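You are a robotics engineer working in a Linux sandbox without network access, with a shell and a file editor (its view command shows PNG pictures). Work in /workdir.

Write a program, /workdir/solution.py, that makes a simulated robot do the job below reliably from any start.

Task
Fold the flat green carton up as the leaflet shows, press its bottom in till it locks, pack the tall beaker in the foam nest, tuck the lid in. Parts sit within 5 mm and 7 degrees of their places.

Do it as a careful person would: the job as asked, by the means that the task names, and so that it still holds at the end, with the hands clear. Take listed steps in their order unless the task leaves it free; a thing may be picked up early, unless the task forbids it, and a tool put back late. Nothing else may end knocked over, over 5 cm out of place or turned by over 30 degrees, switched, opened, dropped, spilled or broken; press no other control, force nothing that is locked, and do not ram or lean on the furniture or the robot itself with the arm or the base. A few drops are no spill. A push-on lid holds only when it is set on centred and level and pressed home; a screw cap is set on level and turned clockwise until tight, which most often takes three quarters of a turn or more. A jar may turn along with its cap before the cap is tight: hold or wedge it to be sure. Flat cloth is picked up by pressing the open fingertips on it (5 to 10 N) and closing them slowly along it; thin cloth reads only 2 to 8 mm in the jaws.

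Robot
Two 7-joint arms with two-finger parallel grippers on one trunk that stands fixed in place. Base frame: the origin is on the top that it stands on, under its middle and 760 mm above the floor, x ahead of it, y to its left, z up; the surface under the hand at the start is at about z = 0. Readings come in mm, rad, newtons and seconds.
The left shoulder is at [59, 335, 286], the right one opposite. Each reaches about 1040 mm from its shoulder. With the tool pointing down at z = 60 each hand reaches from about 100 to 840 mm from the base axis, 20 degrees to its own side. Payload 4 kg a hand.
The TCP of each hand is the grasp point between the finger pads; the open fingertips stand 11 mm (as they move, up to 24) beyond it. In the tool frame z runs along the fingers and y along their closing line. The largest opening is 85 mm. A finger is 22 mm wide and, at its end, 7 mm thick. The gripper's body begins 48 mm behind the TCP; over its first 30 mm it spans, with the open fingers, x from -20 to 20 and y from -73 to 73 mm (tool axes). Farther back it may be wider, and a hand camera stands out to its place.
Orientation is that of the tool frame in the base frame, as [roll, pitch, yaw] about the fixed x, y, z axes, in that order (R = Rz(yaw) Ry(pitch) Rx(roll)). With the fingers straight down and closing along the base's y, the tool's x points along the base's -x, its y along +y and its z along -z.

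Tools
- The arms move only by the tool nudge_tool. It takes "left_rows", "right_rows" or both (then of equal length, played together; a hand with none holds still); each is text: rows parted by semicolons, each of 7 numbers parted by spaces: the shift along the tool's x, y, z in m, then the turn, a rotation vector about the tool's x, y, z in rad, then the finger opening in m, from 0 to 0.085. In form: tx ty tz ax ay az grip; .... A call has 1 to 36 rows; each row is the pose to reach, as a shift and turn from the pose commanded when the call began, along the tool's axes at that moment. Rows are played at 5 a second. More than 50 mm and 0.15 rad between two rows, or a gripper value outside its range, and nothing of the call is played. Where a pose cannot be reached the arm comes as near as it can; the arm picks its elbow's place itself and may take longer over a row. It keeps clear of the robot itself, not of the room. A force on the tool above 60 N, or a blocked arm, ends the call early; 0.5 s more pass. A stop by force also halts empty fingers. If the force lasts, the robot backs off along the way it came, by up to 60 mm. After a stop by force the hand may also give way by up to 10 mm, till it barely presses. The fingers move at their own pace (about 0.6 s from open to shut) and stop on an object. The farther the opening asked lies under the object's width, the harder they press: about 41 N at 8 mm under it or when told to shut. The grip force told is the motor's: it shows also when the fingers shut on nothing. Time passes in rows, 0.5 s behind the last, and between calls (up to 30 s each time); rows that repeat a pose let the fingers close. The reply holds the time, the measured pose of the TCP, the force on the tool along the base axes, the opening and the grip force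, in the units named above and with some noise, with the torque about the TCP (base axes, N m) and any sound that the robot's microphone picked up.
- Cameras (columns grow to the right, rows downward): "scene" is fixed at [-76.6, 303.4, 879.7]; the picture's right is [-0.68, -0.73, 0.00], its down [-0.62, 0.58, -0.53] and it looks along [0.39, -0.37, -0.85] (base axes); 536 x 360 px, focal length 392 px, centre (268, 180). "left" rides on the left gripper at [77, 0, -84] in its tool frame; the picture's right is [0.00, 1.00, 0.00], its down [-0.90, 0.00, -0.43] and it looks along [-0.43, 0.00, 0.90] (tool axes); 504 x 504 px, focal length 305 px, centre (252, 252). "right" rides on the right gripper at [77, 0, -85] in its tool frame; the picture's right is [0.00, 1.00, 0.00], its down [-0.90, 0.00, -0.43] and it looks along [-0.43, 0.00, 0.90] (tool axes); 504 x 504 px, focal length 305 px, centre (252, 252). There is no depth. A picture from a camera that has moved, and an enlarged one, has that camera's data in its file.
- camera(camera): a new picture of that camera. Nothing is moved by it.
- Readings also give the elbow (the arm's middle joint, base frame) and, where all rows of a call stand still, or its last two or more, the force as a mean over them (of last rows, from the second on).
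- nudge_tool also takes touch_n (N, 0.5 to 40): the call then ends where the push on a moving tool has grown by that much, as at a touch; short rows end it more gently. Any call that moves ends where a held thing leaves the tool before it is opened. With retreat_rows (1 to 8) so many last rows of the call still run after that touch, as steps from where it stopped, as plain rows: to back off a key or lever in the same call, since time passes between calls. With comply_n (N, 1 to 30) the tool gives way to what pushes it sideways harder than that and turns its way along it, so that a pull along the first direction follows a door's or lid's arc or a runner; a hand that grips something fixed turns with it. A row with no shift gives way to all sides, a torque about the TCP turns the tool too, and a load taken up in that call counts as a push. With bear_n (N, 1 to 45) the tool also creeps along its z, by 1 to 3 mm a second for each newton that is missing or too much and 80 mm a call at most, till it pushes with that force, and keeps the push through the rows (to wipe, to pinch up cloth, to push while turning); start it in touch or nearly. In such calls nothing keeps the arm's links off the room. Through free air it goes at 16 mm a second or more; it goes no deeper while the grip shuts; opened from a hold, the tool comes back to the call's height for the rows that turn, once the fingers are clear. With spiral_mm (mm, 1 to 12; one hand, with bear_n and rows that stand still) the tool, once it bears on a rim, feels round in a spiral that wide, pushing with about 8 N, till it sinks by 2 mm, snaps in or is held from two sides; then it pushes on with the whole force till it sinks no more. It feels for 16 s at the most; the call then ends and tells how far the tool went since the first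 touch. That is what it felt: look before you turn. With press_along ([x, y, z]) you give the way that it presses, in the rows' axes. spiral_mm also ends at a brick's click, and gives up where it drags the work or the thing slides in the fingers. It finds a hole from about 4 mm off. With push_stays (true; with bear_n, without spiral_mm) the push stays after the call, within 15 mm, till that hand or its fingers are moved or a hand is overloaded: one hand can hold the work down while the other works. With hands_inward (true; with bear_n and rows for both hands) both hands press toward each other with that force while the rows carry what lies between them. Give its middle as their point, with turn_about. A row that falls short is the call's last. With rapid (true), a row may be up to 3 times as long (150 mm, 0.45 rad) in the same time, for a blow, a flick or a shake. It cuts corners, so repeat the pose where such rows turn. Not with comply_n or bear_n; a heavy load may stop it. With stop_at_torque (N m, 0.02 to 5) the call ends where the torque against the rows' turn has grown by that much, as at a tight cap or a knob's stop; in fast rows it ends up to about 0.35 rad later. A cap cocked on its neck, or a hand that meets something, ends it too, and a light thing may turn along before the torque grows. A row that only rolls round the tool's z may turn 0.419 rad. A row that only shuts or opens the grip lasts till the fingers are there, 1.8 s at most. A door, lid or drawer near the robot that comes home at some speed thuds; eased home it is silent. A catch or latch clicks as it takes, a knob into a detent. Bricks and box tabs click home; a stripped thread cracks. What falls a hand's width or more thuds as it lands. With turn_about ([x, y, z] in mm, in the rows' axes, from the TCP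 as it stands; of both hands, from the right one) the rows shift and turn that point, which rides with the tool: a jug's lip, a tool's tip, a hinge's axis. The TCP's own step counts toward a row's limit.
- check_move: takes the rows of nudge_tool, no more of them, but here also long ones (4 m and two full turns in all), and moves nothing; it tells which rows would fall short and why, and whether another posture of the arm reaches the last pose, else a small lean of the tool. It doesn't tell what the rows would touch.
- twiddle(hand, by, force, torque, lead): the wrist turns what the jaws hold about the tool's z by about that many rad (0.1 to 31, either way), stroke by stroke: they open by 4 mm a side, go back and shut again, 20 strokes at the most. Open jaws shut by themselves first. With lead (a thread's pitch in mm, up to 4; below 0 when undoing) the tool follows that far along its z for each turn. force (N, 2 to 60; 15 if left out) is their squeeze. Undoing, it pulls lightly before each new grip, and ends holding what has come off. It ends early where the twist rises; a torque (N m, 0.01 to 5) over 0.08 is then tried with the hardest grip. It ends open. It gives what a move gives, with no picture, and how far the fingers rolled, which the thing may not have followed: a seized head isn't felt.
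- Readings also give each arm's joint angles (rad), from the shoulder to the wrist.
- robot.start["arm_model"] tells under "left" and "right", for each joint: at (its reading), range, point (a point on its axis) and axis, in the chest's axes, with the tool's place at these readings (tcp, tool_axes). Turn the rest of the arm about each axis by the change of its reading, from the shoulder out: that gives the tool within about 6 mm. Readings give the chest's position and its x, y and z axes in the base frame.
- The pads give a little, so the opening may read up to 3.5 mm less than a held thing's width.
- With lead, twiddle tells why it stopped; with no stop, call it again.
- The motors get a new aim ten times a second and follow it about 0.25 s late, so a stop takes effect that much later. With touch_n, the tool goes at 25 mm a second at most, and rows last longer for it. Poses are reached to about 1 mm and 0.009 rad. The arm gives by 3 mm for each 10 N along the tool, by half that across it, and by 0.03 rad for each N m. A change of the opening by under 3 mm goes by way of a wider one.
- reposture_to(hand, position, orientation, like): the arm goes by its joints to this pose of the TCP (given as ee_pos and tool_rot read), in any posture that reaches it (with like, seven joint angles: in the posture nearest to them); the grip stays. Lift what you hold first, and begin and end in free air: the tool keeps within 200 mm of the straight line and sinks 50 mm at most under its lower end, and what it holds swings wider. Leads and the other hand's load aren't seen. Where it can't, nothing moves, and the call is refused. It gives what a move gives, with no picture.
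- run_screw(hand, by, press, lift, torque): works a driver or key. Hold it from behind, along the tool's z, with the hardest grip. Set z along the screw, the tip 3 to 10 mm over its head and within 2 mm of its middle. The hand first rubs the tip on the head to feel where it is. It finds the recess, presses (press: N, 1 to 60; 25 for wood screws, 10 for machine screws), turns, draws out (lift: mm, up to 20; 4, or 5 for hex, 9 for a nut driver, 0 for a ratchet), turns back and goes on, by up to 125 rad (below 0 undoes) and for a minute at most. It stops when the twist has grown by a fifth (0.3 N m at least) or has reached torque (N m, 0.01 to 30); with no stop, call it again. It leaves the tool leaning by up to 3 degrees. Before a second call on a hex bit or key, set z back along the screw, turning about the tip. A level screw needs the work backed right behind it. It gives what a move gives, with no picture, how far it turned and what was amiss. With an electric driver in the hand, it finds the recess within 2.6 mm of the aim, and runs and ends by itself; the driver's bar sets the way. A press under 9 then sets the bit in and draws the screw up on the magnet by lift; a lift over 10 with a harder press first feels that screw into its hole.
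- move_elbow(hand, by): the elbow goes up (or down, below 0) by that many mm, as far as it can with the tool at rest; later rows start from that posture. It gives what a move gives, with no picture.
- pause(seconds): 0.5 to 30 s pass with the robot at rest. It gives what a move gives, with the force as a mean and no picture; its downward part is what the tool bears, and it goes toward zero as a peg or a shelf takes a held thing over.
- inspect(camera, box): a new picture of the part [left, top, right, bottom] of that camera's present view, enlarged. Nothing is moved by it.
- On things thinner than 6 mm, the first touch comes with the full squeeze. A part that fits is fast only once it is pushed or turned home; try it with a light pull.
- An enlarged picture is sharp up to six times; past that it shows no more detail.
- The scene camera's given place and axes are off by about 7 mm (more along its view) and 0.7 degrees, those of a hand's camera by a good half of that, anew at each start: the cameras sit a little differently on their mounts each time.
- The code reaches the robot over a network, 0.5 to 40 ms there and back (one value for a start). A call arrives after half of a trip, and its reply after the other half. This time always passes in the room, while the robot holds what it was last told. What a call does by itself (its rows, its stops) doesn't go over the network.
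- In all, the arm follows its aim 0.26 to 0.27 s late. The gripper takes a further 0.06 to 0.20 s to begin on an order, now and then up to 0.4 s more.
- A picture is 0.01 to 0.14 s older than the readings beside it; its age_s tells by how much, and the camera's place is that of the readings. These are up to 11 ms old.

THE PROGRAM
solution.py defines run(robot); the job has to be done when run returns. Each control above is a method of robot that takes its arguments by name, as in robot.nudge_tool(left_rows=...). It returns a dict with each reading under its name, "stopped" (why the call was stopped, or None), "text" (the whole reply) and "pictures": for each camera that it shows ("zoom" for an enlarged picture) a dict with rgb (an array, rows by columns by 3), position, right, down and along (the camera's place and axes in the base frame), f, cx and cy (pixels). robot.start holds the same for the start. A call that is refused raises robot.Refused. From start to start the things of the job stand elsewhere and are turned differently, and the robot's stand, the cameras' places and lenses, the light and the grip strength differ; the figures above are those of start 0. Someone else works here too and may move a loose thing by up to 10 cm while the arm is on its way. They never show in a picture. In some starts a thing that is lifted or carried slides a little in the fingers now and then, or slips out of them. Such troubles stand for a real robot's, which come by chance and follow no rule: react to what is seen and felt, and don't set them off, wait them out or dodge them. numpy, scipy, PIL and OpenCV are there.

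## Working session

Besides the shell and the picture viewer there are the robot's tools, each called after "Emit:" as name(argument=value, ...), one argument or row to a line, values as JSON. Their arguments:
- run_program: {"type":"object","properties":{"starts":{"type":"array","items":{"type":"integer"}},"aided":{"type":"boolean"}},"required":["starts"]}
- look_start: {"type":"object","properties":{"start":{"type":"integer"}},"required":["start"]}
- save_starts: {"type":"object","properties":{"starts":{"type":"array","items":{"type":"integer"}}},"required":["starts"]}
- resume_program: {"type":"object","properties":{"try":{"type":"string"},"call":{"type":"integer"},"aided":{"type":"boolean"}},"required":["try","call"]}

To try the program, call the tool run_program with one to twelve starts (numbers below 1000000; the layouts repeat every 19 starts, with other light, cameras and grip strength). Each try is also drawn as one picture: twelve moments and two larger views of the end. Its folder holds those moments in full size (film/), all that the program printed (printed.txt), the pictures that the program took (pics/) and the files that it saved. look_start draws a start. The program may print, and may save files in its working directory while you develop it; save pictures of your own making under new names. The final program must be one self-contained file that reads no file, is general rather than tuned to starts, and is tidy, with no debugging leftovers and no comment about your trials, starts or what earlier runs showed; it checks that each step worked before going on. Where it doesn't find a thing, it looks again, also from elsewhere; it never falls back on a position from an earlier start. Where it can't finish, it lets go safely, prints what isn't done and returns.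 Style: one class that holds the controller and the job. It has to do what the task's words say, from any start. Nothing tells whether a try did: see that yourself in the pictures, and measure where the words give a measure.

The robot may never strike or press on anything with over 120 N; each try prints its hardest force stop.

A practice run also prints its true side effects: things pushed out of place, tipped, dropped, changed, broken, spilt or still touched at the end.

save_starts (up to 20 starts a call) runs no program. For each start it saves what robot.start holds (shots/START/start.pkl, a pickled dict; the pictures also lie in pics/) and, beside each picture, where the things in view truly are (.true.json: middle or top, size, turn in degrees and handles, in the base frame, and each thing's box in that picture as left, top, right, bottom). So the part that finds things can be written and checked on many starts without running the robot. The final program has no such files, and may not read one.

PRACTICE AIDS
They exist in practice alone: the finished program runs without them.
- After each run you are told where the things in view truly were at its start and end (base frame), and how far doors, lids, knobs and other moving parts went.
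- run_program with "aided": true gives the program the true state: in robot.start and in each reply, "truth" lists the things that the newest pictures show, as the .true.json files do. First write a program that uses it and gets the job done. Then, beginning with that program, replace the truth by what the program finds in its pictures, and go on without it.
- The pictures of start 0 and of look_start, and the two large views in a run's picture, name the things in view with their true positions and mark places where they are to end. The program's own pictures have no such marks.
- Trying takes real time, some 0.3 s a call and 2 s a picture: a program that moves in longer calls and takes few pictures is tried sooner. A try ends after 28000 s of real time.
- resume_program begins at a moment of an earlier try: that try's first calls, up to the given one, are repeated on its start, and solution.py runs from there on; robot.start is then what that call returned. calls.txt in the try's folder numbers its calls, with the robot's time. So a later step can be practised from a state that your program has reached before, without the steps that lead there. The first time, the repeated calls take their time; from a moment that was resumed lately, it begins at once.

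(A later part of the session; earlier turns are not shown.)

```bash
cd /workdir && cat src/00_head.py src/10_motion.py
```

```text
"""Folds the green carton, locks its bottom, packs nest and beaker and tucks the lid in.

Lengths are in mm and angles in degrees. A pose is a 4 x 4 matrix in the robot's base frame.
The carton's frame lies in the middle of its printed front wall: x runs across that wall,
y towards the lid and z out of the carton.
"""
import itertools
from types import SimpleNamespace

import cv2
import numpy as np
from scipy.optimize import least_squares
from scipy.spatial.transform import Rotation

X, Y, Z = np.eye(3)
HANDS = ('left', 'right')


def sin(angle):
    return np.sin(np.radians(angle))


def cos(angle):
    return np.cos(np.radians(angle))


def unit(vectors):
    vectors = np.asarray(vectors, float)
    return vectors / (np.linalg.norm(vectors, axis=-1, keepdims=True) + 1e-12)


def heading(vector):
    return np.degrees(np.arctan2(vector[1], vector[0]))


def angle_between(a, b):
    return np.degrees(np.arccos(np.clip(unit(a) @ unit(b), -1, 1)))


def shift(*offset):
    pose = np.eye(4)
    pose[:3, 3] = np.hstack(offset)
    return pose


def spin(vector):
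    """The turn by a rotation vector given in degrees."""
    pose = np.eye(4)
    pose[:3, :3] = cv2.Rodrigues(np.radians(np.asarray(vector, float)))[0]
    return pose


def turn_of(pose):
    """The rotation vector of a pose, in degrees."""
    return np.degrees(Rotation.from_matrix(pose[:3, :3]).as_rotvec())


def aimed(z, y):
    """The turn whose z axis is z and whose y axis is nearest to y."""
    z = unit(z)
    y = unit(y - z * np.dot(y, z))
    pose = np.eye(4)
    pose[:3, :3] = np.column_stack([np.cross(y, z), y, z])
    return pose


def downward(yaw):
    """Fingers straight down, the hand's camera on the side that this heading points to."""
    return spin(Z * yaw) @ aimed(-Z, -Y)


def placed(position, pose):
    pose = pose.copy()
    pose[:3, 3] = position
    return pose


def inverse(pose):
    return np.linalg.inv(pose)


def carried(pose, points):
    return np.asarray(points, float) @ pose[:3, :3].T + pose[:3, 3]


def tip_reach(opening):
    """How far the fingertips stand beyond the TCP at an opening."""
    return 11 + 57 * (np.cos(np.arcsin(opening / 114 - 0.1045)) - 0.766)


def project(view, points):
    """Pixels (as array indices) of points given in the base frame."""
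    local = (points - view.pose[:3, 3]) @ view.pose[:3, :3]
    return local[..., :2] / np.maximum(local[..., 2:], 1) * view.focal + view.centre


def rays(view, pixels):
    flat = (np.asarray(pixels, float) - view.centre) / view.focal
    return np.concatenate([flat, np.ones(flat.shape[:-1] + (1,))], -1) @ view.pose[:3, :3].T


def sample(image, pixels):
    """Bilinear look-up, zero outside of the image."""
    pixels = np.float32(np.atleast_2d(pixels))
    grid = pixels if pixels.ndim == 3 else pixels[None]
    values = cv2.remap(image, grid, None, cv2.INTER_LINEAR)
    return values if pixels.ndim == 3 else values[0]


def find_edges(image, pixels, normals, reach):
    """Offset along each normal at which the image drops most steeply, and the size of that drop."""
    steps = np.arange(-reach - 2, reach + 2.1, 0.5)
    line = pixels[:, None] + normals[:, None] * steps[:, None]
    along = (normals[:, ::-1] * [1.5, -1.5])[:, None]
    profile = sum(sample(image, line + side * along) for side in (-1, 0, 1)) / 3
    drop = profile[:, :-6] - profile[:, 6:]
    middle = steps[3:-3]
    best = 1 + (drop * (1 - 0.4 * (middle / (reach + 1)) ** 2))[:, 1:-1].argmax(1)
    slope = profile[:, :-1] - profile[:, 1:]
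    near = best[:, None] + np.arange(6)
    weight = np.maximum(np.take_along_axis(slope, near, 1), 0) ** 2 + 1e-12
    offset = (weight * (steps[near] + 0.25)).sum(1) / weight.sum(1)
    return offset, drop[np.arange(len(best)), best]


class Setback(Exception):
    """A step did not work; the job looks at what there is and carries on from there."""


class Packer:
    """Controller and job."""

    MOUNT = shift(76.8, 0, -84.6) @ aimed([-0.4298, 0, 0.9029], np.array([-0.9029, 0, -0.4298]))
    CRUISE = 300
    PARK = {'left': shift(380, 400, 400) @ downward(0), 'right': shift(340, -470, 400) @ downward(-20)}
    HULL = np.array([[0, 0, -20, 14], [0, 0, -65, 36], [0, 0, -120, 42], [0, 0, -190, 50], [0, 0, -260, 55],
                     [0, 0, -320, 60], [80, 0, -95, 26]], float)

    def __init__(self, robot):
        self.robot = robot
        self.reading = robot.start
        self.arms = robot.start['arm_model']
        self.chest = np.array(robot.start['chest position'], float)
        self.aim = {hand: self.measured(hand) for hand in HANDS}
        self.grip = {hand: 85.0 for hand in HANDS}
        self.correction = {hand: np.eye(4) for hand in HANDS}
        self.table_colour = {}
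        self.carton = self.nest = self.beaker = None
        self.done = []

    # ------------------------------------------------------------------ readings and rows

    def measured(self, hand):
        pose = shift(self.reading[hand + '_ee_pos'])
        pose[:3, :3] = Rotation.from_euler('xyz', self.reading[hand + '_tool_rot']).as_matrix()
        return pose

    def joints(self, hand):
        return np.array(self.reading[hand + '_joint angles'], float)

    def opening(self, hand):
        return self.reading[hand + '_opening']

    def force(self, hand):
        return np.array(self.reading.get(hand + '_mean force', self.reading[hand + '_wrist_force']), float)

    def settle(self, seconds=0.5):
        """Lets the arms come to rest and takes where they are as what they were told."""
        self.reading = self.robot.pause(seconds=seconds)
        for hand in HANDS:
            if np.linalg.norm(self.force(hand)) < 3:
                self.aim[hand] = self.measured(hand)

    @staticmethod
    def between(start, goal, speed, turn):
        """Evenly spaced poses from start (left out) to goal, at most speed mm and turn degrees apart."""
        way, vector = goal[:3, 3] - start[:3, 3], turn_of(inverse(start) @ goal)
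        count = max(1, int(np.ceil(max(np.linalg.norm(way) / speed, np.linalg.norm(vector) / turn) - 1e-6)))
        return [shift(way * part) @ start @ spin(vector * part) for part in np.arange(1, count + 1) / count]

    def rows(self, hand, steps, speed, turn):
        """A step is a pose, an opening or a pair of both."""
        pose, grip, rows = self.aim[hand], self.grip[hand], []
        for step in steps:
            goal, grip = step if isinstance(step, tuple) else (pose, step) if np.isscalar(step) else (step, grip)
            rows += [(stop, grip) for stop in self.between(pose, goal, speed, turn)]
            pose = goal
        return rows

    def play(self, steps, speed=45, turn=8.2, **options):
        """Moves the hands through their steps together. Returns why that was stopped, or None."""
        rows = {hand: self.rows(hand, own, speed, turn) for hand, own in steps.items()}
        count = max(map(len, rows.values()))
        rows = {hand: own + own[-1:] * (count - len(own)) for hand, own in rows.items()}
        while count:
            changes = {hand: [inverse(self.aim[hand]) @ pose for pose, _ in own[:36]] for hand, own in rows.items()}
            size = min(next((k for k, change in enumerate(own) if np.trace(change) < 0.12), len(own))
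                       for own in changes.values())
            texts = {hand + '_rows': '; '.join(
                ' '.join('%.5f' % value for value in (*change[:3, 3] / 1000, *np.radians(turn_of(change)), grip / 1000))
                for change, (_, grip) in zip(changes[hand][:size], own)) for hand, own in rows.items()}
            self.reading = self.robot.nudge_tool(**texts, **options)
            for hand, own in rows.items():
                self.aim[hand], self.grip[hand] = own[size - 1]
                del own[:size]
            count -= size
            why = self.reading['stopped']
            if not why and any(np.linalg.norm((self.measured(h) - self.aim[h])[:3, 3]) > 15 for h in rows):
                why = 'a row fell short'
            if why:
                self.reading = self.robot.pause(seconds=0.5)
                for hand in rows:
                    self.aim[hand] = self.measured(hand)
                    if self.reading[hand + '_finger_force'] < 3:
                        self.grip[hand] = float(np.clip(self.opening(hand), 0, 85))
                return why
        return None

    def move(self, hand, *steps, **options):
        """A move that is meant to run to its end."""
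        why = self.play({hand: steps}, **options)
        if why:
            raise Setback('the %s hand was stopped: %s' % (hand, why))

    def feel(self, hand, *steps, limit, speed=5, **options):
        """A slow move that ends at a touch of limit newtons. Tells whether there was one."""
        why = self.play({hand: steps}, speed=speed, touch_n=limit, **options)
        if why and 'force' not in why:
            raise Setback('the %s hand was stopped: %s' % (hand, why))
        return bool(why)

    def arrive(self, hand, pose, **options):
        """Goes to a pose and takes out what is left of the error there."""
        self.move(hand, pose, pose, **options)
        self.settle()
        self.move(hand, pose)

    # ------------------------------------------------------------------ planning

    def chain(self, hand, joints):
        """The tool's pose and the joints' points and axes."""
        arm, pose, points, axes = self.arms[hand], shift(self.chest), [], []
        for axis, point, zero, angle in zip(arm['axis'], arm['point'], arm['at'], joints):
            points.append(pose[:3, :3] @ point + pose[:3, 3])
            axes.append(pose[:3, :3] @ axis)
            link = spin(np.multiply(axis, np.degrees(angle - zero)))
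            link[:3, 3] = point - link[:3, :3] @ point
            pose = pose @ link
        tool = shift(arm['tcp'])
        tool[:3, :3] = np.transpose(arm['tool_axes'])
        return pose @ tool, np.array(points), np.array(axes)

    def joint_step(self, hand, joints, goal, rise=0.0):
        """The least change of the joints towards a pose, raising the elbow too, and the error before it."""
        tool, points, axes = self.chain(hand, joints)
        error = np.r_[(goal - tool)[:3, 3] / 300, np.radians(turn_of(goal @ inverse(tool)))]
        jacobian = np.vstack([np.cross(axes, tool[:3, 3] - points).T / 300, axes.T])
        solver = jacobian.T @ np.linalg.inv(jacobian @ jacobian.T + 1e-3 * np.eye(6))
        lift = np.r_[np.cross(axes[:3], points[3] - points[:3])[:, 2] / 300 * rise, np.zeros(4)]
        step = solver @ error + lift - solver @ jacobian @ lift
        return step * min(1, 0.4 / (abs(step).max() + 1e-9)), np.linalg.norm(error) * 300

    def margin(self, hand, joints):
        """How far the joints are from their limits, and the elbow from straight, in radians."""
        low, high = np.transpose(self.arms[hand]['range'])
        return min((joints - low).min(), (high - joints).min(), joints[3] - 0.3)

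    def posture(self, hand, pose):
        """Joints that reach a pose with the elbow up, and their margin (below 0 if none do)."""
        wrist = carried(pose, -309 * Z) - self.shoulder(hand)
        joints = np.array([np.radians(heading(wrist)) * (-1 if hand == 'left' else 1), 0.5, 0, 1.6, 0, 1.2, 0])
        for count in range(36):
            step, error = self.joint_step(hand, joints, pose, rise=0.6 * (count < 30))
            joints = (joints + step + np.pi) % (2 * np.pi) - np.pi
        return joints, self.margin(hand, joints) - error / 20

    def shoulder(self, hand):
        return self.chest + self.arms[hand]['point'][1]

    def follow(self, hand, joints, poses):
        """The joints after these poses, as the controller would move them, and the least margin on the way."""
        worst = np.inf
        for pose in poses:
            for _ in range(3):
                step, error = self.joint_step(hand, joints, pose)
                joints = joints + step
            worst = min(worst, self.margin(hand, joints) - error / 50)
        return joints, worst

    def raise_elbow(self, hand):
        """Turns the elbow back to the top if it has swung out."""
        _, points, _ = self.chain(hand, self.joints(hand))
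        line = unit(points[5] - points[1])
        out, top = (way - line * (way @ line) for way in (points[3] - points[1], Z))
        if angle_between(out, top) > 20:
            self.reading = self.robot.move_elbow(hand=hand, by=300)

    def route(self, hand, goal, height):
        """Poses up to a height, across and down to the goal, rolling the way that the wrist can go."""
        start = self.aim[hand]
        first, last = (shift(Z * max(0, height - pose[2, 3])) @ pose for pose in (start, goal))
        change = inverse(first) @ last
        swing = unit(np.cross(Z, change[:3, 2])) * angle_between(Z, change[:3, 2])
        roll = turn_of(spin(-swing) @ change)[2]
        routes = []
        for twist in (roll, roll - 360 * np.sign(roll)):
            way = (last - first)[:3, 3]
            count = int(max(np.linalg.norm(way) / 44, np.hypot(twist, np.linalg.norm(swing)) / 7.5)) + 1
            poses = [shift(way * part) @ first @ spin(swing * part) @ spin(Z * twist * part)
                     for part in np.arange(1, count + 1) / count]
            poses = self.between(start, first, 44, 8) * (first[2, 3] > start[2, 3]) + poses
            poses += self.between(last, goal, 35, 8) * (last[2, 3] > goal[2, 3])
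            routes.append((self.follow(hand, self.joints(hand), poses)[1], poses))
            if routes[0][0] > 0.1:
                break
        margin, poses = max(routes, key=lambda route: route[0])
        return (poses if margin > 0.02 else None), first, last

    def travel(self, hand, goal, grip=None, height=CRUISE):
        """Takes a hand to a pose through the free air above the work."""
        poses, first, last = self.route(hand, goal, height)
        if poses is None:
            self.move(hand, first)
            self.raise_elbow(hand)
            poses, first, last = self.route(hand, goal, height)
        if poses is None:
            self.reading = self.robot.reposture_to(
                hand=hand, position=last[:3, 3].tolist(),
                orientation=Rotation.from_matrix(last[:3, :3]).as_euler('xyz').tolist(),
                like=np.clip(self.posture(hand, last)[0], -3.04, 3.04).tolist())
            self.settle()
            poses = [last, goal]
        self.move(hand, *poses[:-1], (poses[-1], self.grip[hand] if grip is None else grip), turn=8.5)
        self.raise_elbow(hand)

    def clearance(self, pose, opening, ignore=()):
        """The least gap between a hand at this pose and the table, the room and the things of the job."""
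        knuckles = [[0, side * (opening / 3 + 24), -50, 20] for side in (-1, 1)]
        hull = np.vstack([self.HULL, knuckles])
        points, radii = carried(pose, hull[:, :3]), hull[:, 3]
        x, y, z = points.T
        gaps = [z, 570 - y, np.maximum(0.9 * (470 + 0.45 * z - x), z - 285), np.hypot(x, y) - 50]
        for name, (centre, radius, top) in self.obstacles().items():
            if name not in ignore:
                aside = np.hypot(x - centre[0], y - centre[1]) - radius
                gaps.append(np.where((aside > 0) & (z > top), np.hypot(aside, z - top), np.maximum(aside, z - top)))
        return (np.array(gaps) - radii).min()

    def obstacles(self):
        """Upright cylinders round the things of the job: middle, radius and top."""
        found = {}
        if self.nest is not None:
            found['nest'] = (self.nest[:3, 3], 62, self.nest[2, 3] + 26)
        if self.beaker is not None:
            found['beaker'] = (self.beaker[:3, 3], 30, self.beaker[2, 3] + 46)
        if self.carton is not None and self.carton.pose[2, 1] > 0.9:
            found['box'] = (carried(self.carton.pose, -49.5 * Z), 68, 165)
            found['lid'] = (carried(self.carton.pose, -99 * Z), 40, 240)
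        return found

    def choose(self, hand, options, opening, ignore=()):
        """Of (cost, pose, data) the cheapest that the arm reaches, with gaps and joint margins counted in."""
        rated = sorted(((cost + 2 * max(0, 25 - self.clearance(pose, opening, ignore)), pose, data)
                        for cost, pose, data in options if self.in_reach(hand, pose)), key=lambda option: option[0])
        best = None
        for cost, pose, data in rated:
            if best and cost > best[0]:
                break
            margin = self.posture(hand, pose)[1]
            cost += 300 * max(0, 0.2 - margin)
            if margin > 0.02 and (best is None or cost < best[0]):
                best = (cost, pose, data)
        if best is None:
            raise Setback('the %s arm finds no way to reach there' % hand)
        return best[1:]

    def in_reach(self, hand, pose):
        return 280 < np.linalg.norm(carried(pose, -309 * Z) - self.shoulder(hand)) < 715

    def viewpoint(self, target, along, right, distance, above=14):
        """The tool's pose that shows the target so many degrees above the picture's middle."""
        along = unit(along)
        camera = shift(target - along * distance) @ aimed(along, np.cross(along, right)) @ spin(-above * X)
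        return camera @ inverse(self.MOUNT)
```

```bash
cd /workdir && cat dev/base.py && cat tmp/ba2.py && cat dev/t4.py && cat tmp/lay.py tmp/mp.py tmp/s.py
```

```text
import numpy as np, pickle, json
from scipy.spatial.transform import Rotation as Rot
from PIL import Image
np.set_printoptions(precision=1, suppress=True, linewidth=200)

def unit(v):
    v = np.asarray(v, float); return v / np.linalg.norm(v)
def frame(z, y):
    z = unit(z); y = unit(np.asarray(y, float) - z * np.dot(y, z))
    return np.column_stack([np.cross(y, z), y, z])
def rot(axis, deg):
    return Rot.from_rotvec(unit(axis) * np.radians(deg)).as_matrix()
def down(deg=0):
    return rot([0, 0, 1], deg) @ frame([0, 0, -1], [0, 1, 0])
Z = np.array([0, 0, 1.])

class Base:
    def __init__(s, robot):
        s.model = robot.start.get('arm_model') or pickle.load(open('/workdir/shots/0/start.pkl','rb'))['arm_model']
        s.r = robot; s.last = robot.start; s.truth = robot.start.get('truth')
        s.cmd = {h: s.pose(h) for h in ('left', 'right')}
        s.grip = {h: min(85, s.last[h + '_opening']) if s.last[h+'_finger_force']<3 else 0 for h in ('left', 'right')}
    def pose(s, h):
        return np.array(s.last[h + '_ee_pos'], float), Rot.from_euler('xyz', s.last[h + '_tool_rot']).as_matrix()
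    def take(s, r):
        if 't' in r and 'left_ee_pos' in r: s.last = r
        if 'truth' in r: s.truth = r['truth']
        return r
    def interp(s, h, way, mm, rad):
        p, R = s.cmd[h]; g = s.grip[h]; out = []
        for w in way:
            p1 = p if w[0] is None else np.array(w[0], float)
            R1 = R if len(w) < 2 or w[1] is None else w[1]
            g1 = g if len(w) < 3 or w[2] is None else w[2]
            rv = Rot.from_matrix(R.T @ R1).as_rotvec()
            n = max(1, int(np.ceil(max(np.linalg.norm(p1 - p) / mm, np.linalg.norm(rv) / rad) - 1e-6)))
            for k in range(1, n + 1):
                out.append((p + (p1 - p) * k / n, R @ Rot.from_rotvec(rv * k / n).as_matrix(), g1))
            p, R, g = p1, R1, g1
        return out
    def rows(s, h, poses):
        p0, R0 = s.cmd[h]
        return '; '.join(' '.join('%.5f' % v for v in (*(R0.T @ (p - p0) / 1000), *Rot.from_matrix(R0.T @ R).as_rotvec(), min(.085, max(0, g / 1000)))) for p, R, g in poses)
    def go(s, mm=40, rad=.13, left=None, right=None, **kw):
        paths = {h: s.interp(h, w, mm, rad) for h, w in (('left', left), ('right', right)) if w}
        n = max(len(p) for p in paths.values())
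        for h in paths: paths[h] += [paths[h][-1]] * (n - len(paths[h]))
        k = 0
        while k < n:
            m = min(36, n - k)
            for h in paths:
                for j in range(m):
                    if np.linalg.norm(Rot.from_matrix(s.cmd[h][1].T @ paths[h][k + j][1]).as_rotvec()) > 2.8: m = j; break
            r = s.take(s.r.nudge_tool(**{h + '_rows': s.rows(h, p[k:k + m]) for h, p in paths.items()}, **kw))
            k += m
            for h in paths:
                s.cmd[h] = paths[h][k - 1][:2]; s.grip[h] = paths[h][k - 1][2]
            if r['stopped']:
                print('STOP', r['stopped'][:70])
                for h in paths: s.cmd[h] = s.pose(h)
                break
        for h in paths:
            e = s.pose(h)[0] - s.cmd[h][0]
            ea = np.degrees(np.linalg.norm(Rot.from_matrix(s.pose(h)[1].T @ s.cmd[h][1]).as_rotvec()))
            if np.linalg.norm(e) > 4 or ea > 2: print('  OFF', h, e, round(ea, 1), [l for l in r['text'].split('\n') if 'short' in l or 'reach' in l])
        return r
    def mv(s, h, p=None, R=None, g=None, **kw):
        return s.go(**{h: [(p, R, g)]}, **kw)
    def st(s, tag=''):
        r = s.last
        for h in ('left', 'right'):
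            print(tag, h[0], np.array(r[h + '_ee_pos']), 'F', np.array(r.get(h + '_mean force', r[h + '_wrist_force'])), 'op', r[h + '_opening'], r[h + '_finger_force'], 'q', [round(v,2) for v in r[h + '_joint angles']])
        for l in r['text'].split('\n'):
            if 'sound' in l or 'click' in l or 'thud' in l: print('   ', l)
    def pic(s, c, box=None):
        r = s.take(s.r.camera(camera=c) if box is None else s.r.inspect(camera=c, box=box))
        return next(iter(r['pictures'].values()))
    def thing(s, name):
        for t in s.truth or []:
            if t['name'] == name: return t
    def parts(s):
        for t in s.truth or []:
            if t['name'].startswith('green') or t['name'] in ('foam nest', 'tall beaker'): print('   ', {k: v for k, v in t.items() if k not in ('moves',)})
    def cam_pose(s, at, along, dist, right):
        a = unit(along); rr = unit(np.asarray(right, float) - a * np.dot(a, right)); d = np.cross(a, rr)
        C = np.column_stack([rr, d, a]); T = np.column_stack([[0, 1, 0], [-.902, 0, -.432], [-.432, 0, .902]])
        R = C @ np.linalg.inv(T); R = Rot.from_matrix(R).as_matrix()
        return np.asarray(at, float) - a * dist - R @ [77, 0, -84.5], R
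    def ang(s):
        print('    ang', {t['name'][20:].replace(' bottom flap','').replace(' flap',''): t['now'] for t in s.truth or [] if t['name'].startswith('green beaker carton ')}, [(t['centre'], t['yaw'], t['tilt']) for t in s.truth or [] if t['name']=='green beaker carton'])
    def a(s, tag='', *names):
        d = {t['name'][20:].replace(' bottom flap','').replace(' flap','').replace('bottom ',''): t['now'] for t in s.truth or [] if t['name'].startswith('green beaker carton ')}
        w = d.get('side wall', d.get('front wall', d.get('other side wall')))
        print('   ', tag, 't', s.last['t'], 'wall', w, {k: v for k, v in sorted(d.items()) if 'wall' not in k and abs(v) > 1 and not (k[:3] in ('not','ton') or 'hook' in k) * (abs(v-90)<.6)}, [(t['centre'], t['yaw'], t['tilt']) for t in s.truth or [] if t['name']=='green beaker carton'])
    def fk(s, h, q):
        m = s.model[h]; R = np.eye(3); t = np.zeros(3); pts = []; axs = []
        for a, p, q0, qi in zip(m['axis'], m['point'], m['at'], q):
            a = unit(a); p = np.array(p); pts.append(R @ p + t); axs.append(R @ a)
            Q = Rot.from_rotvec(a * (qi - q0)).as_matrix(); t = t + R @ (p - Q @ p); R = R @ Q
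        o = np.array([0, 0, 285.8])
        return R @ m['tcp'] + t + o, R @ np.array(m['tool_axes']).T, np.array(pts) + o, np.array(axs)
    def ik(s, h, p, R, q, up=1.0, n=60):
        q = np.array(q, float); lo, hi = np.array(s.model[h]['range']).T
        for k in range(n):
            p0, R0, pts, axs = s.fk(h, q)
            e = np.r_[(p - p0) / 300, Rot.from_matrix(R @ R0.T).as_rotvec()]
            J = np.vstack([np.cross(axs, p0 - pts).T / 300, axs.T])
            Ji = J.T @ np.linalg.inv(J @ J.T + 1e-3 * np.eye(6))
            g = np.zeros(7); g[:3] = np.cross(axs[:3], pts[3] - pts[:3])[:, 2] / 300
            dq = Ji @ e + (np.eye(7) - Ji @ J) @ g * up * (0.5 if k < n - 8 else 0)
            q = q + dq * min(1, .4 / max(1e-9, abs(dq).max()))
            q[::2] = (q[::2] + np.pi) % (2 * np.pi) - np.pi; q[1::2] = np.clip(q[1::2], lo[1::2], hi[1::2])
        return q, np.linalg.norm(e) * 300
    def q(s, h): return np.array(s.last[h + '_joint angles'])
    def best(s, h, p, R):
        out = []
        az = np.arctan2(p[1] - (330 if h == 'left' else -330), p[0] - 60) * (-1 if h == 'left' else 1)
        for q5, q6 in ((0, 1.2), (0, -1.0), (1.5, 1.2), (-1.5, 1.2)):
            q, e = s.ik(h, p, R, [az, .5, 0, 1.6, q5, q6, 0])
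            out.append((e + 3 * abs(q[4]) + 100 * max(0, abs(q[::2]).max() - 2.95), q, e))
        return min(out, key=lambda o: o[0])[1:]
    def jump(s, h, p, R, like=None):
        p = np.array(p, float)
        if like is None: like, e = s.best(h, p, R)
        r = s.take(s.r.reposture_to(hand=h, position=[float(v) for v in p], orientation=[float(v) for v in Rot.from_matrix(R).as_euler('xyz')], like=[float(v) for v in np.clip(like, -3.04, 3.04)]))
        s.cmd[h] = (p, R)
        if r['stopped']: print('STOP', r['stopped']); s.cmd[h] = s.pose(h)
        return r
    def front(s):
        f = s.thing('green beaker carton front wall'); n = s.thing('green beaker carton notched bottom flap')
        v = unit(f['axis']); u = unit(np.array(n['axis']) - v * np.dot(v, n['axis']))
        return np.array(f['centre']), np.column_stack([u, v, np.cross(u, v)])
    def sim(s, h, way, q=None, show=True):
        q = s.q(h) if q is None else np.array(q, float); keep = s.cmd[h]; s.cmd[h] = s.fk(h, q)[:2]; qs = []
        for w in way:
            for p, R, g in s.interp(h, [w], 40, .13):
                for k in range(3):
                    p0, R0, pts, axs = s.fk(h, q)
                    e = np.r_[(p - p0) / 300, Rot.from_matrix(R @ R0.T).as_rotvec()]
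                    J = np.vstack([np.cross(axs, p0 - pts).T / 300, axs.T])
                    q = q + J.T @ np.linalg.solve(J @ J.T + 1e-3 * np.eye(6), e)
                qs.append(q); s.cmd[h] = (p, R)
            if show: print('   sim', h, np.round(q, 2).tolist(), 'elbow', pts[3].round())
        s.cmd[h] = keep; qs = np.array(qs); lo, hi = np.array(s.model[h]['range']).T
        if show: print('   margin', np.round(np.minimum(qs - lo, hi - qs).min(0), 2).tolist())
        return q
exec(open('/workdir/src/00_head.py').read())
import pickle, sys, time
np.set_printoptions(precision=2, suppress=True, linewidth=200)
def mkview(s):
    p=s['pic']; pose=np.eye(4); pose[:3,:3]=Rotation.from_matrix(np.column_stack([p['right'],p['down'],p['along']])).as_matrix(); pose[:3,3]=p['position']
    return SimpleNamespace(rgb=np.asarray(p['rgb']),pose=pose,focal=p['f'],centre=np.array([p['cx'],p['cy']])-.5)
MOUNT=shift(76.8,0,-84.6)@aimed([-.4298,0,.9029],np.array([-.9029,0,-.4298]))
def tracks_of(views):
    sift=cv2.SIFT_create(1500,contrastThreshold=.015); K=[]
    for v in views:
        g=cv2.cvtColor(v.rgb,cv2.COLOR_RGB2GRAY); m=np.full_like(g,255)
        m[270:,:175]=0; m[270:,329:]=0; m[400:]=0
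        k,d=sift.detectAndCompute(g,m); K.append((np.array([x.pt for x in k])-.25,np.sqrt(d/d.sum(1,keepdims=True))))
    n=len(views); tracks=[]
    for i,j in itertools.combinations(range(n),2):
        S=K[i][1]@K[j][1].T; a=S.argmax(1); top=1-np.sort(S,1)[:,-2:]
        ok=np.flatnonzero((S.argmax(0)[a]==np.arange(len(a)))&(top[:,1]<.72*top[:,0]))
        px=np.full((len(ok),n,2),np.nan); px[:,i]=K[i][0][ok]; px[:,j]=K[j][0][a[ok]]
        e,P=resid(views,np.zeros(6),px)
        for k in ok[(abs(e).max((1,2))<8)&(P[:,2]>-80)&(P[:,2]<260)]:
            t={(i,k),(j,a[k])}; tracks=[q for q in tracks if not q&t]+[t.union(*[q for q in tracks if q&t])]
    px=np.full((len(tracks),n,2),np.nan)
    for k,t in enumerate(tracks):
        for i,a in t: px[k,i]=K[i][0][a]
    return px
def fixed(v,x,pose=None): return SimpleNamespace(pose=(v.pose if pose is None else pose)@shift(x[:3])@spin(x[3:6]/5),focal=v.focal,centre=v.centre)
def resid(views,x,px):
    V=[fixed(v,x) for v in views]; seen=~np.isnan(px[...,0])
    d=np.stack([unit(rays(v,np.nan_to_num(px[:,i]))) for i,v in enumerate(V)],1)
    A=(np.eye(3)-d[...,None]*d[...,None,:])*seen[...,None,None]
    P=np.linalg.solve(A.sum(1)+1e-9*np.eye(3),np.einsum('nvij,vj->ni',A,[v.pose[:3,3] for v in V])[...,None])[...,0]
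    return np.nan_to_num(np.stack([project(v,P) for v in V],1)-px),P
def pads(geo):
    P=[];D=[];O=[]
    for s in (-1,1):
        for z in np.linspace(-18,3,10): P.append([-11+geo[0],s*42.65,z]); D.append(Z); O.append([-1,-s,0])
        for x in np.linspace(-7,7,10): P.append([x,s*42.65,11+geo[1]]); D.append(X); O.append([0,-s,1])
    return np.array(P),np.array(D),np.array(O,float)
def normals(v,P,D,O):
    a=project(v,P); t=unit(project(v,P+D)-a); n=t[:,::-1]*[1,-1]
    return a,n*np.sign(((project(v,P+O)-a)*n).sum(1))[:,None]
def calib(views,geo=(0,0),wf=1):
    px=tracks_of(views); seen=~np.isnan(px[...,0]); x=np.zeros(6)
    for sc in (2,.5): x=least_squares(lambda x:np.r_[resid(views,x,px)[0][seen].ravel(),x*.05],x,loss='cauchy',f_scale=sc).x
    x0=x.copy()
    dark=-np.mean([np.log(v.rgb.mean(2)+15) for v in views],0).astype('f4'); P,D,O=pads(geo)
    for reach in (7,3,2):
        a,n=normals(fixed(views[0],x,MOUNT),P,D,O); off,st=find_edges(dark,a,n,reach); tg=a+n*off[:,None]
        fr=lambda x:((project(fixed(views[0],x,MOUNT),P)-tg)*n).sum(1)
        if reach==7: first=off.reshape(4,10).mean(1)
        x=least_squares(lambda x:np.r_[resid(views,x,px)[0][seen].ravel(),fr(x)*wf*(st>.1)],x,loss='cauchy',f_scale=reach/5).x
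    e,Q=resid(views,x,px); good=abs(e).max((1,2))<.6
    return x0,x,first,fr(x).reshape(4,10).mean(1),Q[good],st.min()
if __name__=='__main__':
  for f in sys.argv[1:]:
    S=pickle.load(open(f+'/shots.pkl','rb'))
    for h in HANDS:
        V=[mkview(s) for s in S if s['cam']==h][:4]
        s=[s for s in S if s['cam']==h][0]; T=np.eye(4); T[:3,3],T[:3,:3]=s['tool']; M=inverse(T)@V[0].pose
        t=time.time(); x0,x,first,last,Q,st=calib(V)
        c=[t for s in S for t in s['truth'] if t['name']=='green beaker carton'][0]; L=carried(inverse(shift(c['centre'])@spin(Z*c['yaw'])),Q); L=L[(abs(L[:,0]-97)<50)&(abs(L[:,1])<55)]
        print(f[-3:],h[0],x0,x,first,last,len(Q),'z',np.median(L[:,2]).round(1),len(L),round(st,2),M[:3,3])
def run(robot):
    b = Base(robot); shots=[]
    def snap(h):
        p=b.pic(h); shots.append(dict(cam=h,pic=p,tool=b.pose(h),truth=b.truth,t=b.last['t']))
    T={'left':np.array([330,290,0.]),'right':np.array([330,-90,0.])}
    def view(h,psi,tilt,az,d):
        sg=1 if h=='left' else -1
        R=rot([-np.sin(np.radians(az)),np.cos(np.radians(az)),0],tilt)@down(sg*psi)
        return (T[h]-R[:,2]*d,R,85)
    for a in ((20,0,0,390),(75,20,0,360),(130,0,0,400),(185,20,180,340)):
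        b.go(left=[view('left',*a)]+[(None,)],right=[view('right',*a)]+[(None,)],mm=49,rad=.149); b.take(robot.pause(seconds=.5))
        snap('left'); snap('right')
    b.st()
    print([(t['name'][:5],t['centre'],t['yaw'],t['tilt']) for s in shots[-3:] for t in s['truth'] if t['name'] in ('tall beaker','foam nest')])
    pickle.dump(shots,open('shots.pkl','wb'))
exec(open('/workdir/tmp/s.py').read())
import glob, cv2
def truths(k):
    allt={}
    for f in glob.glob(f'/workdir/shots/{k}/pics/*.true.json'):
        t=json.load(open(f)); t=t if isinstance(t,list) else t.get('things',t)
        for x in t: allt[x['name']]=x
    return allt
if __name__=='__main__':
  tiles=[]
  for k in range(19):
    s=pickle.load(open(f'shots/{k}/start.pkl','rb')); T=truths(k)
    X,Y=np.meshgrid(np.arange(620,-60,-2.),np.arange(700,-320,-2.),indexing='ij')
    out=np.zeros(X.shape+(3,),'uint8')
    for c in ('scene',):
        p=s['pictures'][c]; d=np.stack([X,Y,X*0],-1)-p['position']; z=d@np.array(p['along'])
        im=cv2.remap(np.array(p['rgb']),(p['cx']+p['f']*(d@np.array(p['right']))/z).astype('f4'),(p['cy']+p['f']*(d@np.array(p['down']))/z).astype('f4'),cv2.INTER_LINEAR)
        out=(255*(im/255.)**.6).astype('uint8')
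    px=lambda P:(int((700-P[1])/2),int((620-P[0])/2))
    for q in ((60,330),(0,0)): cv2.circle(out,px(q),23,(255,0,0),1)
    t=T.get('green beaker carton')
    if t:
        a=np.radians(t['yaw']); u=np.array([np.cos(a),np.sin(a)]); v=np.array([-u[1],u[0]]); c=np.array(t['centre'][:2])
        pts=[(-53,176),(53,176),(53,101),(150,101),(150,-124),(43,-124),(43,-60),(-53,-108)]
        cv2.polylines(out,[np.array([px(c+u*a+v*bb) for a,bb in pts])],True,(255,255,0)); cv2.circle(out,px(c+137*u-117*v),4,(255,0,255),-1)
        print(k,(c+137*u-117*v).round(), round(np.linalg.norm(c+137*u-117*v-[60,330])))
    cv2.putText(out,str(k),(3,15),0,.6,(255,255,0)); tiles.append(out)
  tiles.append(out*0)
  Image.fromarray(np.vstack([np.hstack(tiles[i:i+4]) for i in range(0,20,4)])).save('tmp/m.png')
import sys, glob, numpy as np
from PIL import Image, ImageDraw
# usage: mp.py out cols gain files...
out, cols, gain = sys.argv[1], int(sys.argv[2]), float(sys.argv[3])
fs = sys.argv[4:]
ims=[Image.open(f).convert('RGB') for f in fs]
W=max(i.width for i in ims); H=max(i.height for i in ims)
M=Image.new('RGB',(W*cols,H*((len(ims)+cols-1)//cols)))
for j,(f,im) in enumerate(zip(fs,ims)):
    im=Image.fromarray((255*(np.asarray(im)/255.)**(1/gain)).astype('uint8'))
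    ImageDraw.Draw(im).text((4,4),f.split('/')[-1][:-4],fill=(255,255,0))
    M.paste(im,((j%cols)*W,(j//cols)*H))
M.save(out)
import sys; sys.path.insert(0,'/workdir/dev')
from base import *
class Rb: pass
r=Rb(); r.start=pickle.load(open('/workdir/shots/0/start.pkl','rb')); b=Base(r)
```

```bash
cd /workdir && ls runs; for r in 011 012 015 016; do echo "=== $r"; sed -n '/^def run/,$p' runs/${r}_start0/solution.py; done; nproc; free -g
```

```text
002_start1
003_start8
004_start0
005_start0
006_start0
007_start0
008_start0
009_start0
010_start0
011_start0
012_start0
013_start0
014_start0
015_start0
016_start0
017_start0
018_start0
019_start0
020_start0
021_start0
022_start0
023_start0
024_start0
025_start0
026_start0
027_start0
028_start0
029_start0
030_start18
030_start3
030_start4
=== 011
def run(robot):
    b = Base(robot)
    b.grip['left']=15
    off=np.array([-90,140,0.])
    def at(c,yaw,tilt=0):
        F=rot(Z,yaw); R=rot(F[:,0],tilt)@frame(-Z,F[:,0])
        return np.array(c)-F@off, R
    b.go(right=[((400,-300,400),down(-90),30),((400,-300,400),down(-180))],left=[at((330,100,380),y) for y in range(61,181,17)],mm=49,rad=.149)
    b.go(left=[((350,150,340),at((0,0,0),180,20)[1])],right=[((400,-280,400),down(-260)),((390,-230,340),frame([0,1,0],[0,0,1]))],mm=49,rad=.149); b.st(); b.a()
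    b.pic('right'); b.pic('scene'); b.a(); print(b.front())
    c,F=b.front(); u,v,w=F.T
    P=lambda a,bb,z: c+F@[a,bb,z]
    R=frame(-v,w)
    b.go(right=[(P(-20,200,7),R,30),(P(-20,90,7),)]); b.a()
    b.pic('right')
    b.go(right=[(P(-20,62,7),)],mm=8); b.a()
    b.go(right=[(P(-20,62,0),None,5)]*3,mm=8); b.a()
    for vv in (50,40,30,24):
        b.go(right=[(P(-20,vv,0),)],mm=5); b.a(vv)
    for uu in (0,15,25,30,33):
        b.go(right=[(P(uu,24,0),)],mm=5); b.a(uu)
    b.go(right=[(None,None,0)]*3); b.a(); b.st(); print(b.front()[0]-c)
    b.pic('right'); b.pic('scene')
=== 012
def run(robot):
    b = Base(robot)
    b.grip['left']=15; b.grip['right']=5
    c=np.array([391.,34,344]); F=np.array([[-1,0,0],[0,-1,0],[0,0,1.]]); u,v,w=F.T
    P=lambda a,bb,z: c+F@[a,bb,z]
    b.cmd['right']=(P(33,24,0),frame(-v,w))
    b.pic('scene'); b.pic('right')
    for uu in (36,39,41):
        b.go(right=[(P(uu,24,0),)],mm=5); b.a(uu)
    b.go(right=[(None,None,0)]*3); b.a(); print(b.front()[0]-c)
    b.go(left=[(None,None,40)]*2); b.a(); print(b.front()[0]-c)
    R=frame(v,u)
    b.go(left=[(b.cmd['left'][0]+[0,50,30],),(P(0,-190,20),R,0)]); b.a(); b.st()
    b.pic('left'); b.a()
    def arc(d,r=32):
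        n=np.radians(d); return (P(0,-60-r*np.cos(n)-24,-r*np.sin(n)+11),)
    b.go(left=[(P(0,-140,20),),arc(0)])
    for top in (60,90,115,135):
        b.go(left=[arc(d) for d in range(15,top+1,15)]+[arc(top)]*3); b.a(top); print(b.last['left_mean force'])
        b.go(left=[arc(d) for d in range(top,-1,-15)]); b.a('rel')
    b.take(robot.pause(seconds=3)); b.a()
    b.go(left=[(P(0,-190,20),)])
    b.pic('left')
=== 015
def run(robot):
    b = Base(robot)
    b.grip['left']=0; b.grip['right']=0
    b.go(left=[(b.cmd['left'][0]+[0,50,0],)])
    b.pic('left'); b.pic('scene')
    c,F=b.front(); u,v,w=F.T; print(c,F.round(3).tolist())
    T=lambda a,s,z: c+F@[a,-60-s-23.5,z]
    R=frame(v,u)
    def hook(sg,d,r=32):
        n=np.radians(d); k=np.clip((d-60)/60,0,1)
        return (T(sg*(52.5-r*np.sin(n)+7-14*k),r*np.cos(n),-76),R)
    for sg in (1,-1):
        b.go(left=[(T(sg*70,75,-76),R),(T(sg*70,32,-76),)])
        for lo,hi in ((0,90),(105,135),(150,165)):
            b.go(left=[hook(sg,d) for d in range(lo,hi+1,15)]+[hook(sg,hi)]*2); b.a(hi); print(b.last['left_mean force'])
        b.go(left=[hook(sg,135),hook(sg,105),(T(0,0,-76),),(T(0,75,-76),)]); b.a('rel')
    b.pic('left')
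=== 016
def run(robot):
    b = Base(robot)
    b.grip['left']=0; b.grip['right']=0
    b.pic('left')
    c,F=b.front(); u,v,w=F.T
    c=np.array([390.,32,344]); F=np.array([[-0.999, -0.04, 0.009], [0.04, -0.999, -0.02], [0.01, -0.02, 1.0]]); u,v,w=F.T
    T=lambda a,s,z: c+F@[a,-60-s-23.5,z]
    R=frame(v,u)
    def tg(d,r=48):
        n=np.radians(d)
        if d<=90: return (T(0,r*np.cos(n),-97+r*np.sin(n)-11),R)
        return (T(0,(r-22)/np.tan(n),-97+r-11),R)
    b.go(left=[(T(0,80,-116),R),(T(0,48,-116),)])
    for ds in ((0,10),(20,),(30,),(45,60),(75,90),(100,),(106,),(112,),(118,)):
        b.go(left=[tg(d) for d in ds]+[tg(ds[-1])]*2); b.a(ds); print(b.last['left_mean force'],[l for l in b.last['text'].split('\n') if 'sound' in l or 'click' in l or 'heard' in l])
        if np.linalg.norm(b.last['left_mean force'])>12: break
    b.go(left=[(b.cmd['left'][0]-v*70,)]); b.a('rel'); print([l for l in b.last['text'].split('\n') if 'sound' in l or 'click' in l or 'heard' in l])
    b.pic('left')
2
               total        used        free      shared  buff/cache   available
Mem:               3           0           3           0           0           3
Swap:              0           0           0
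```

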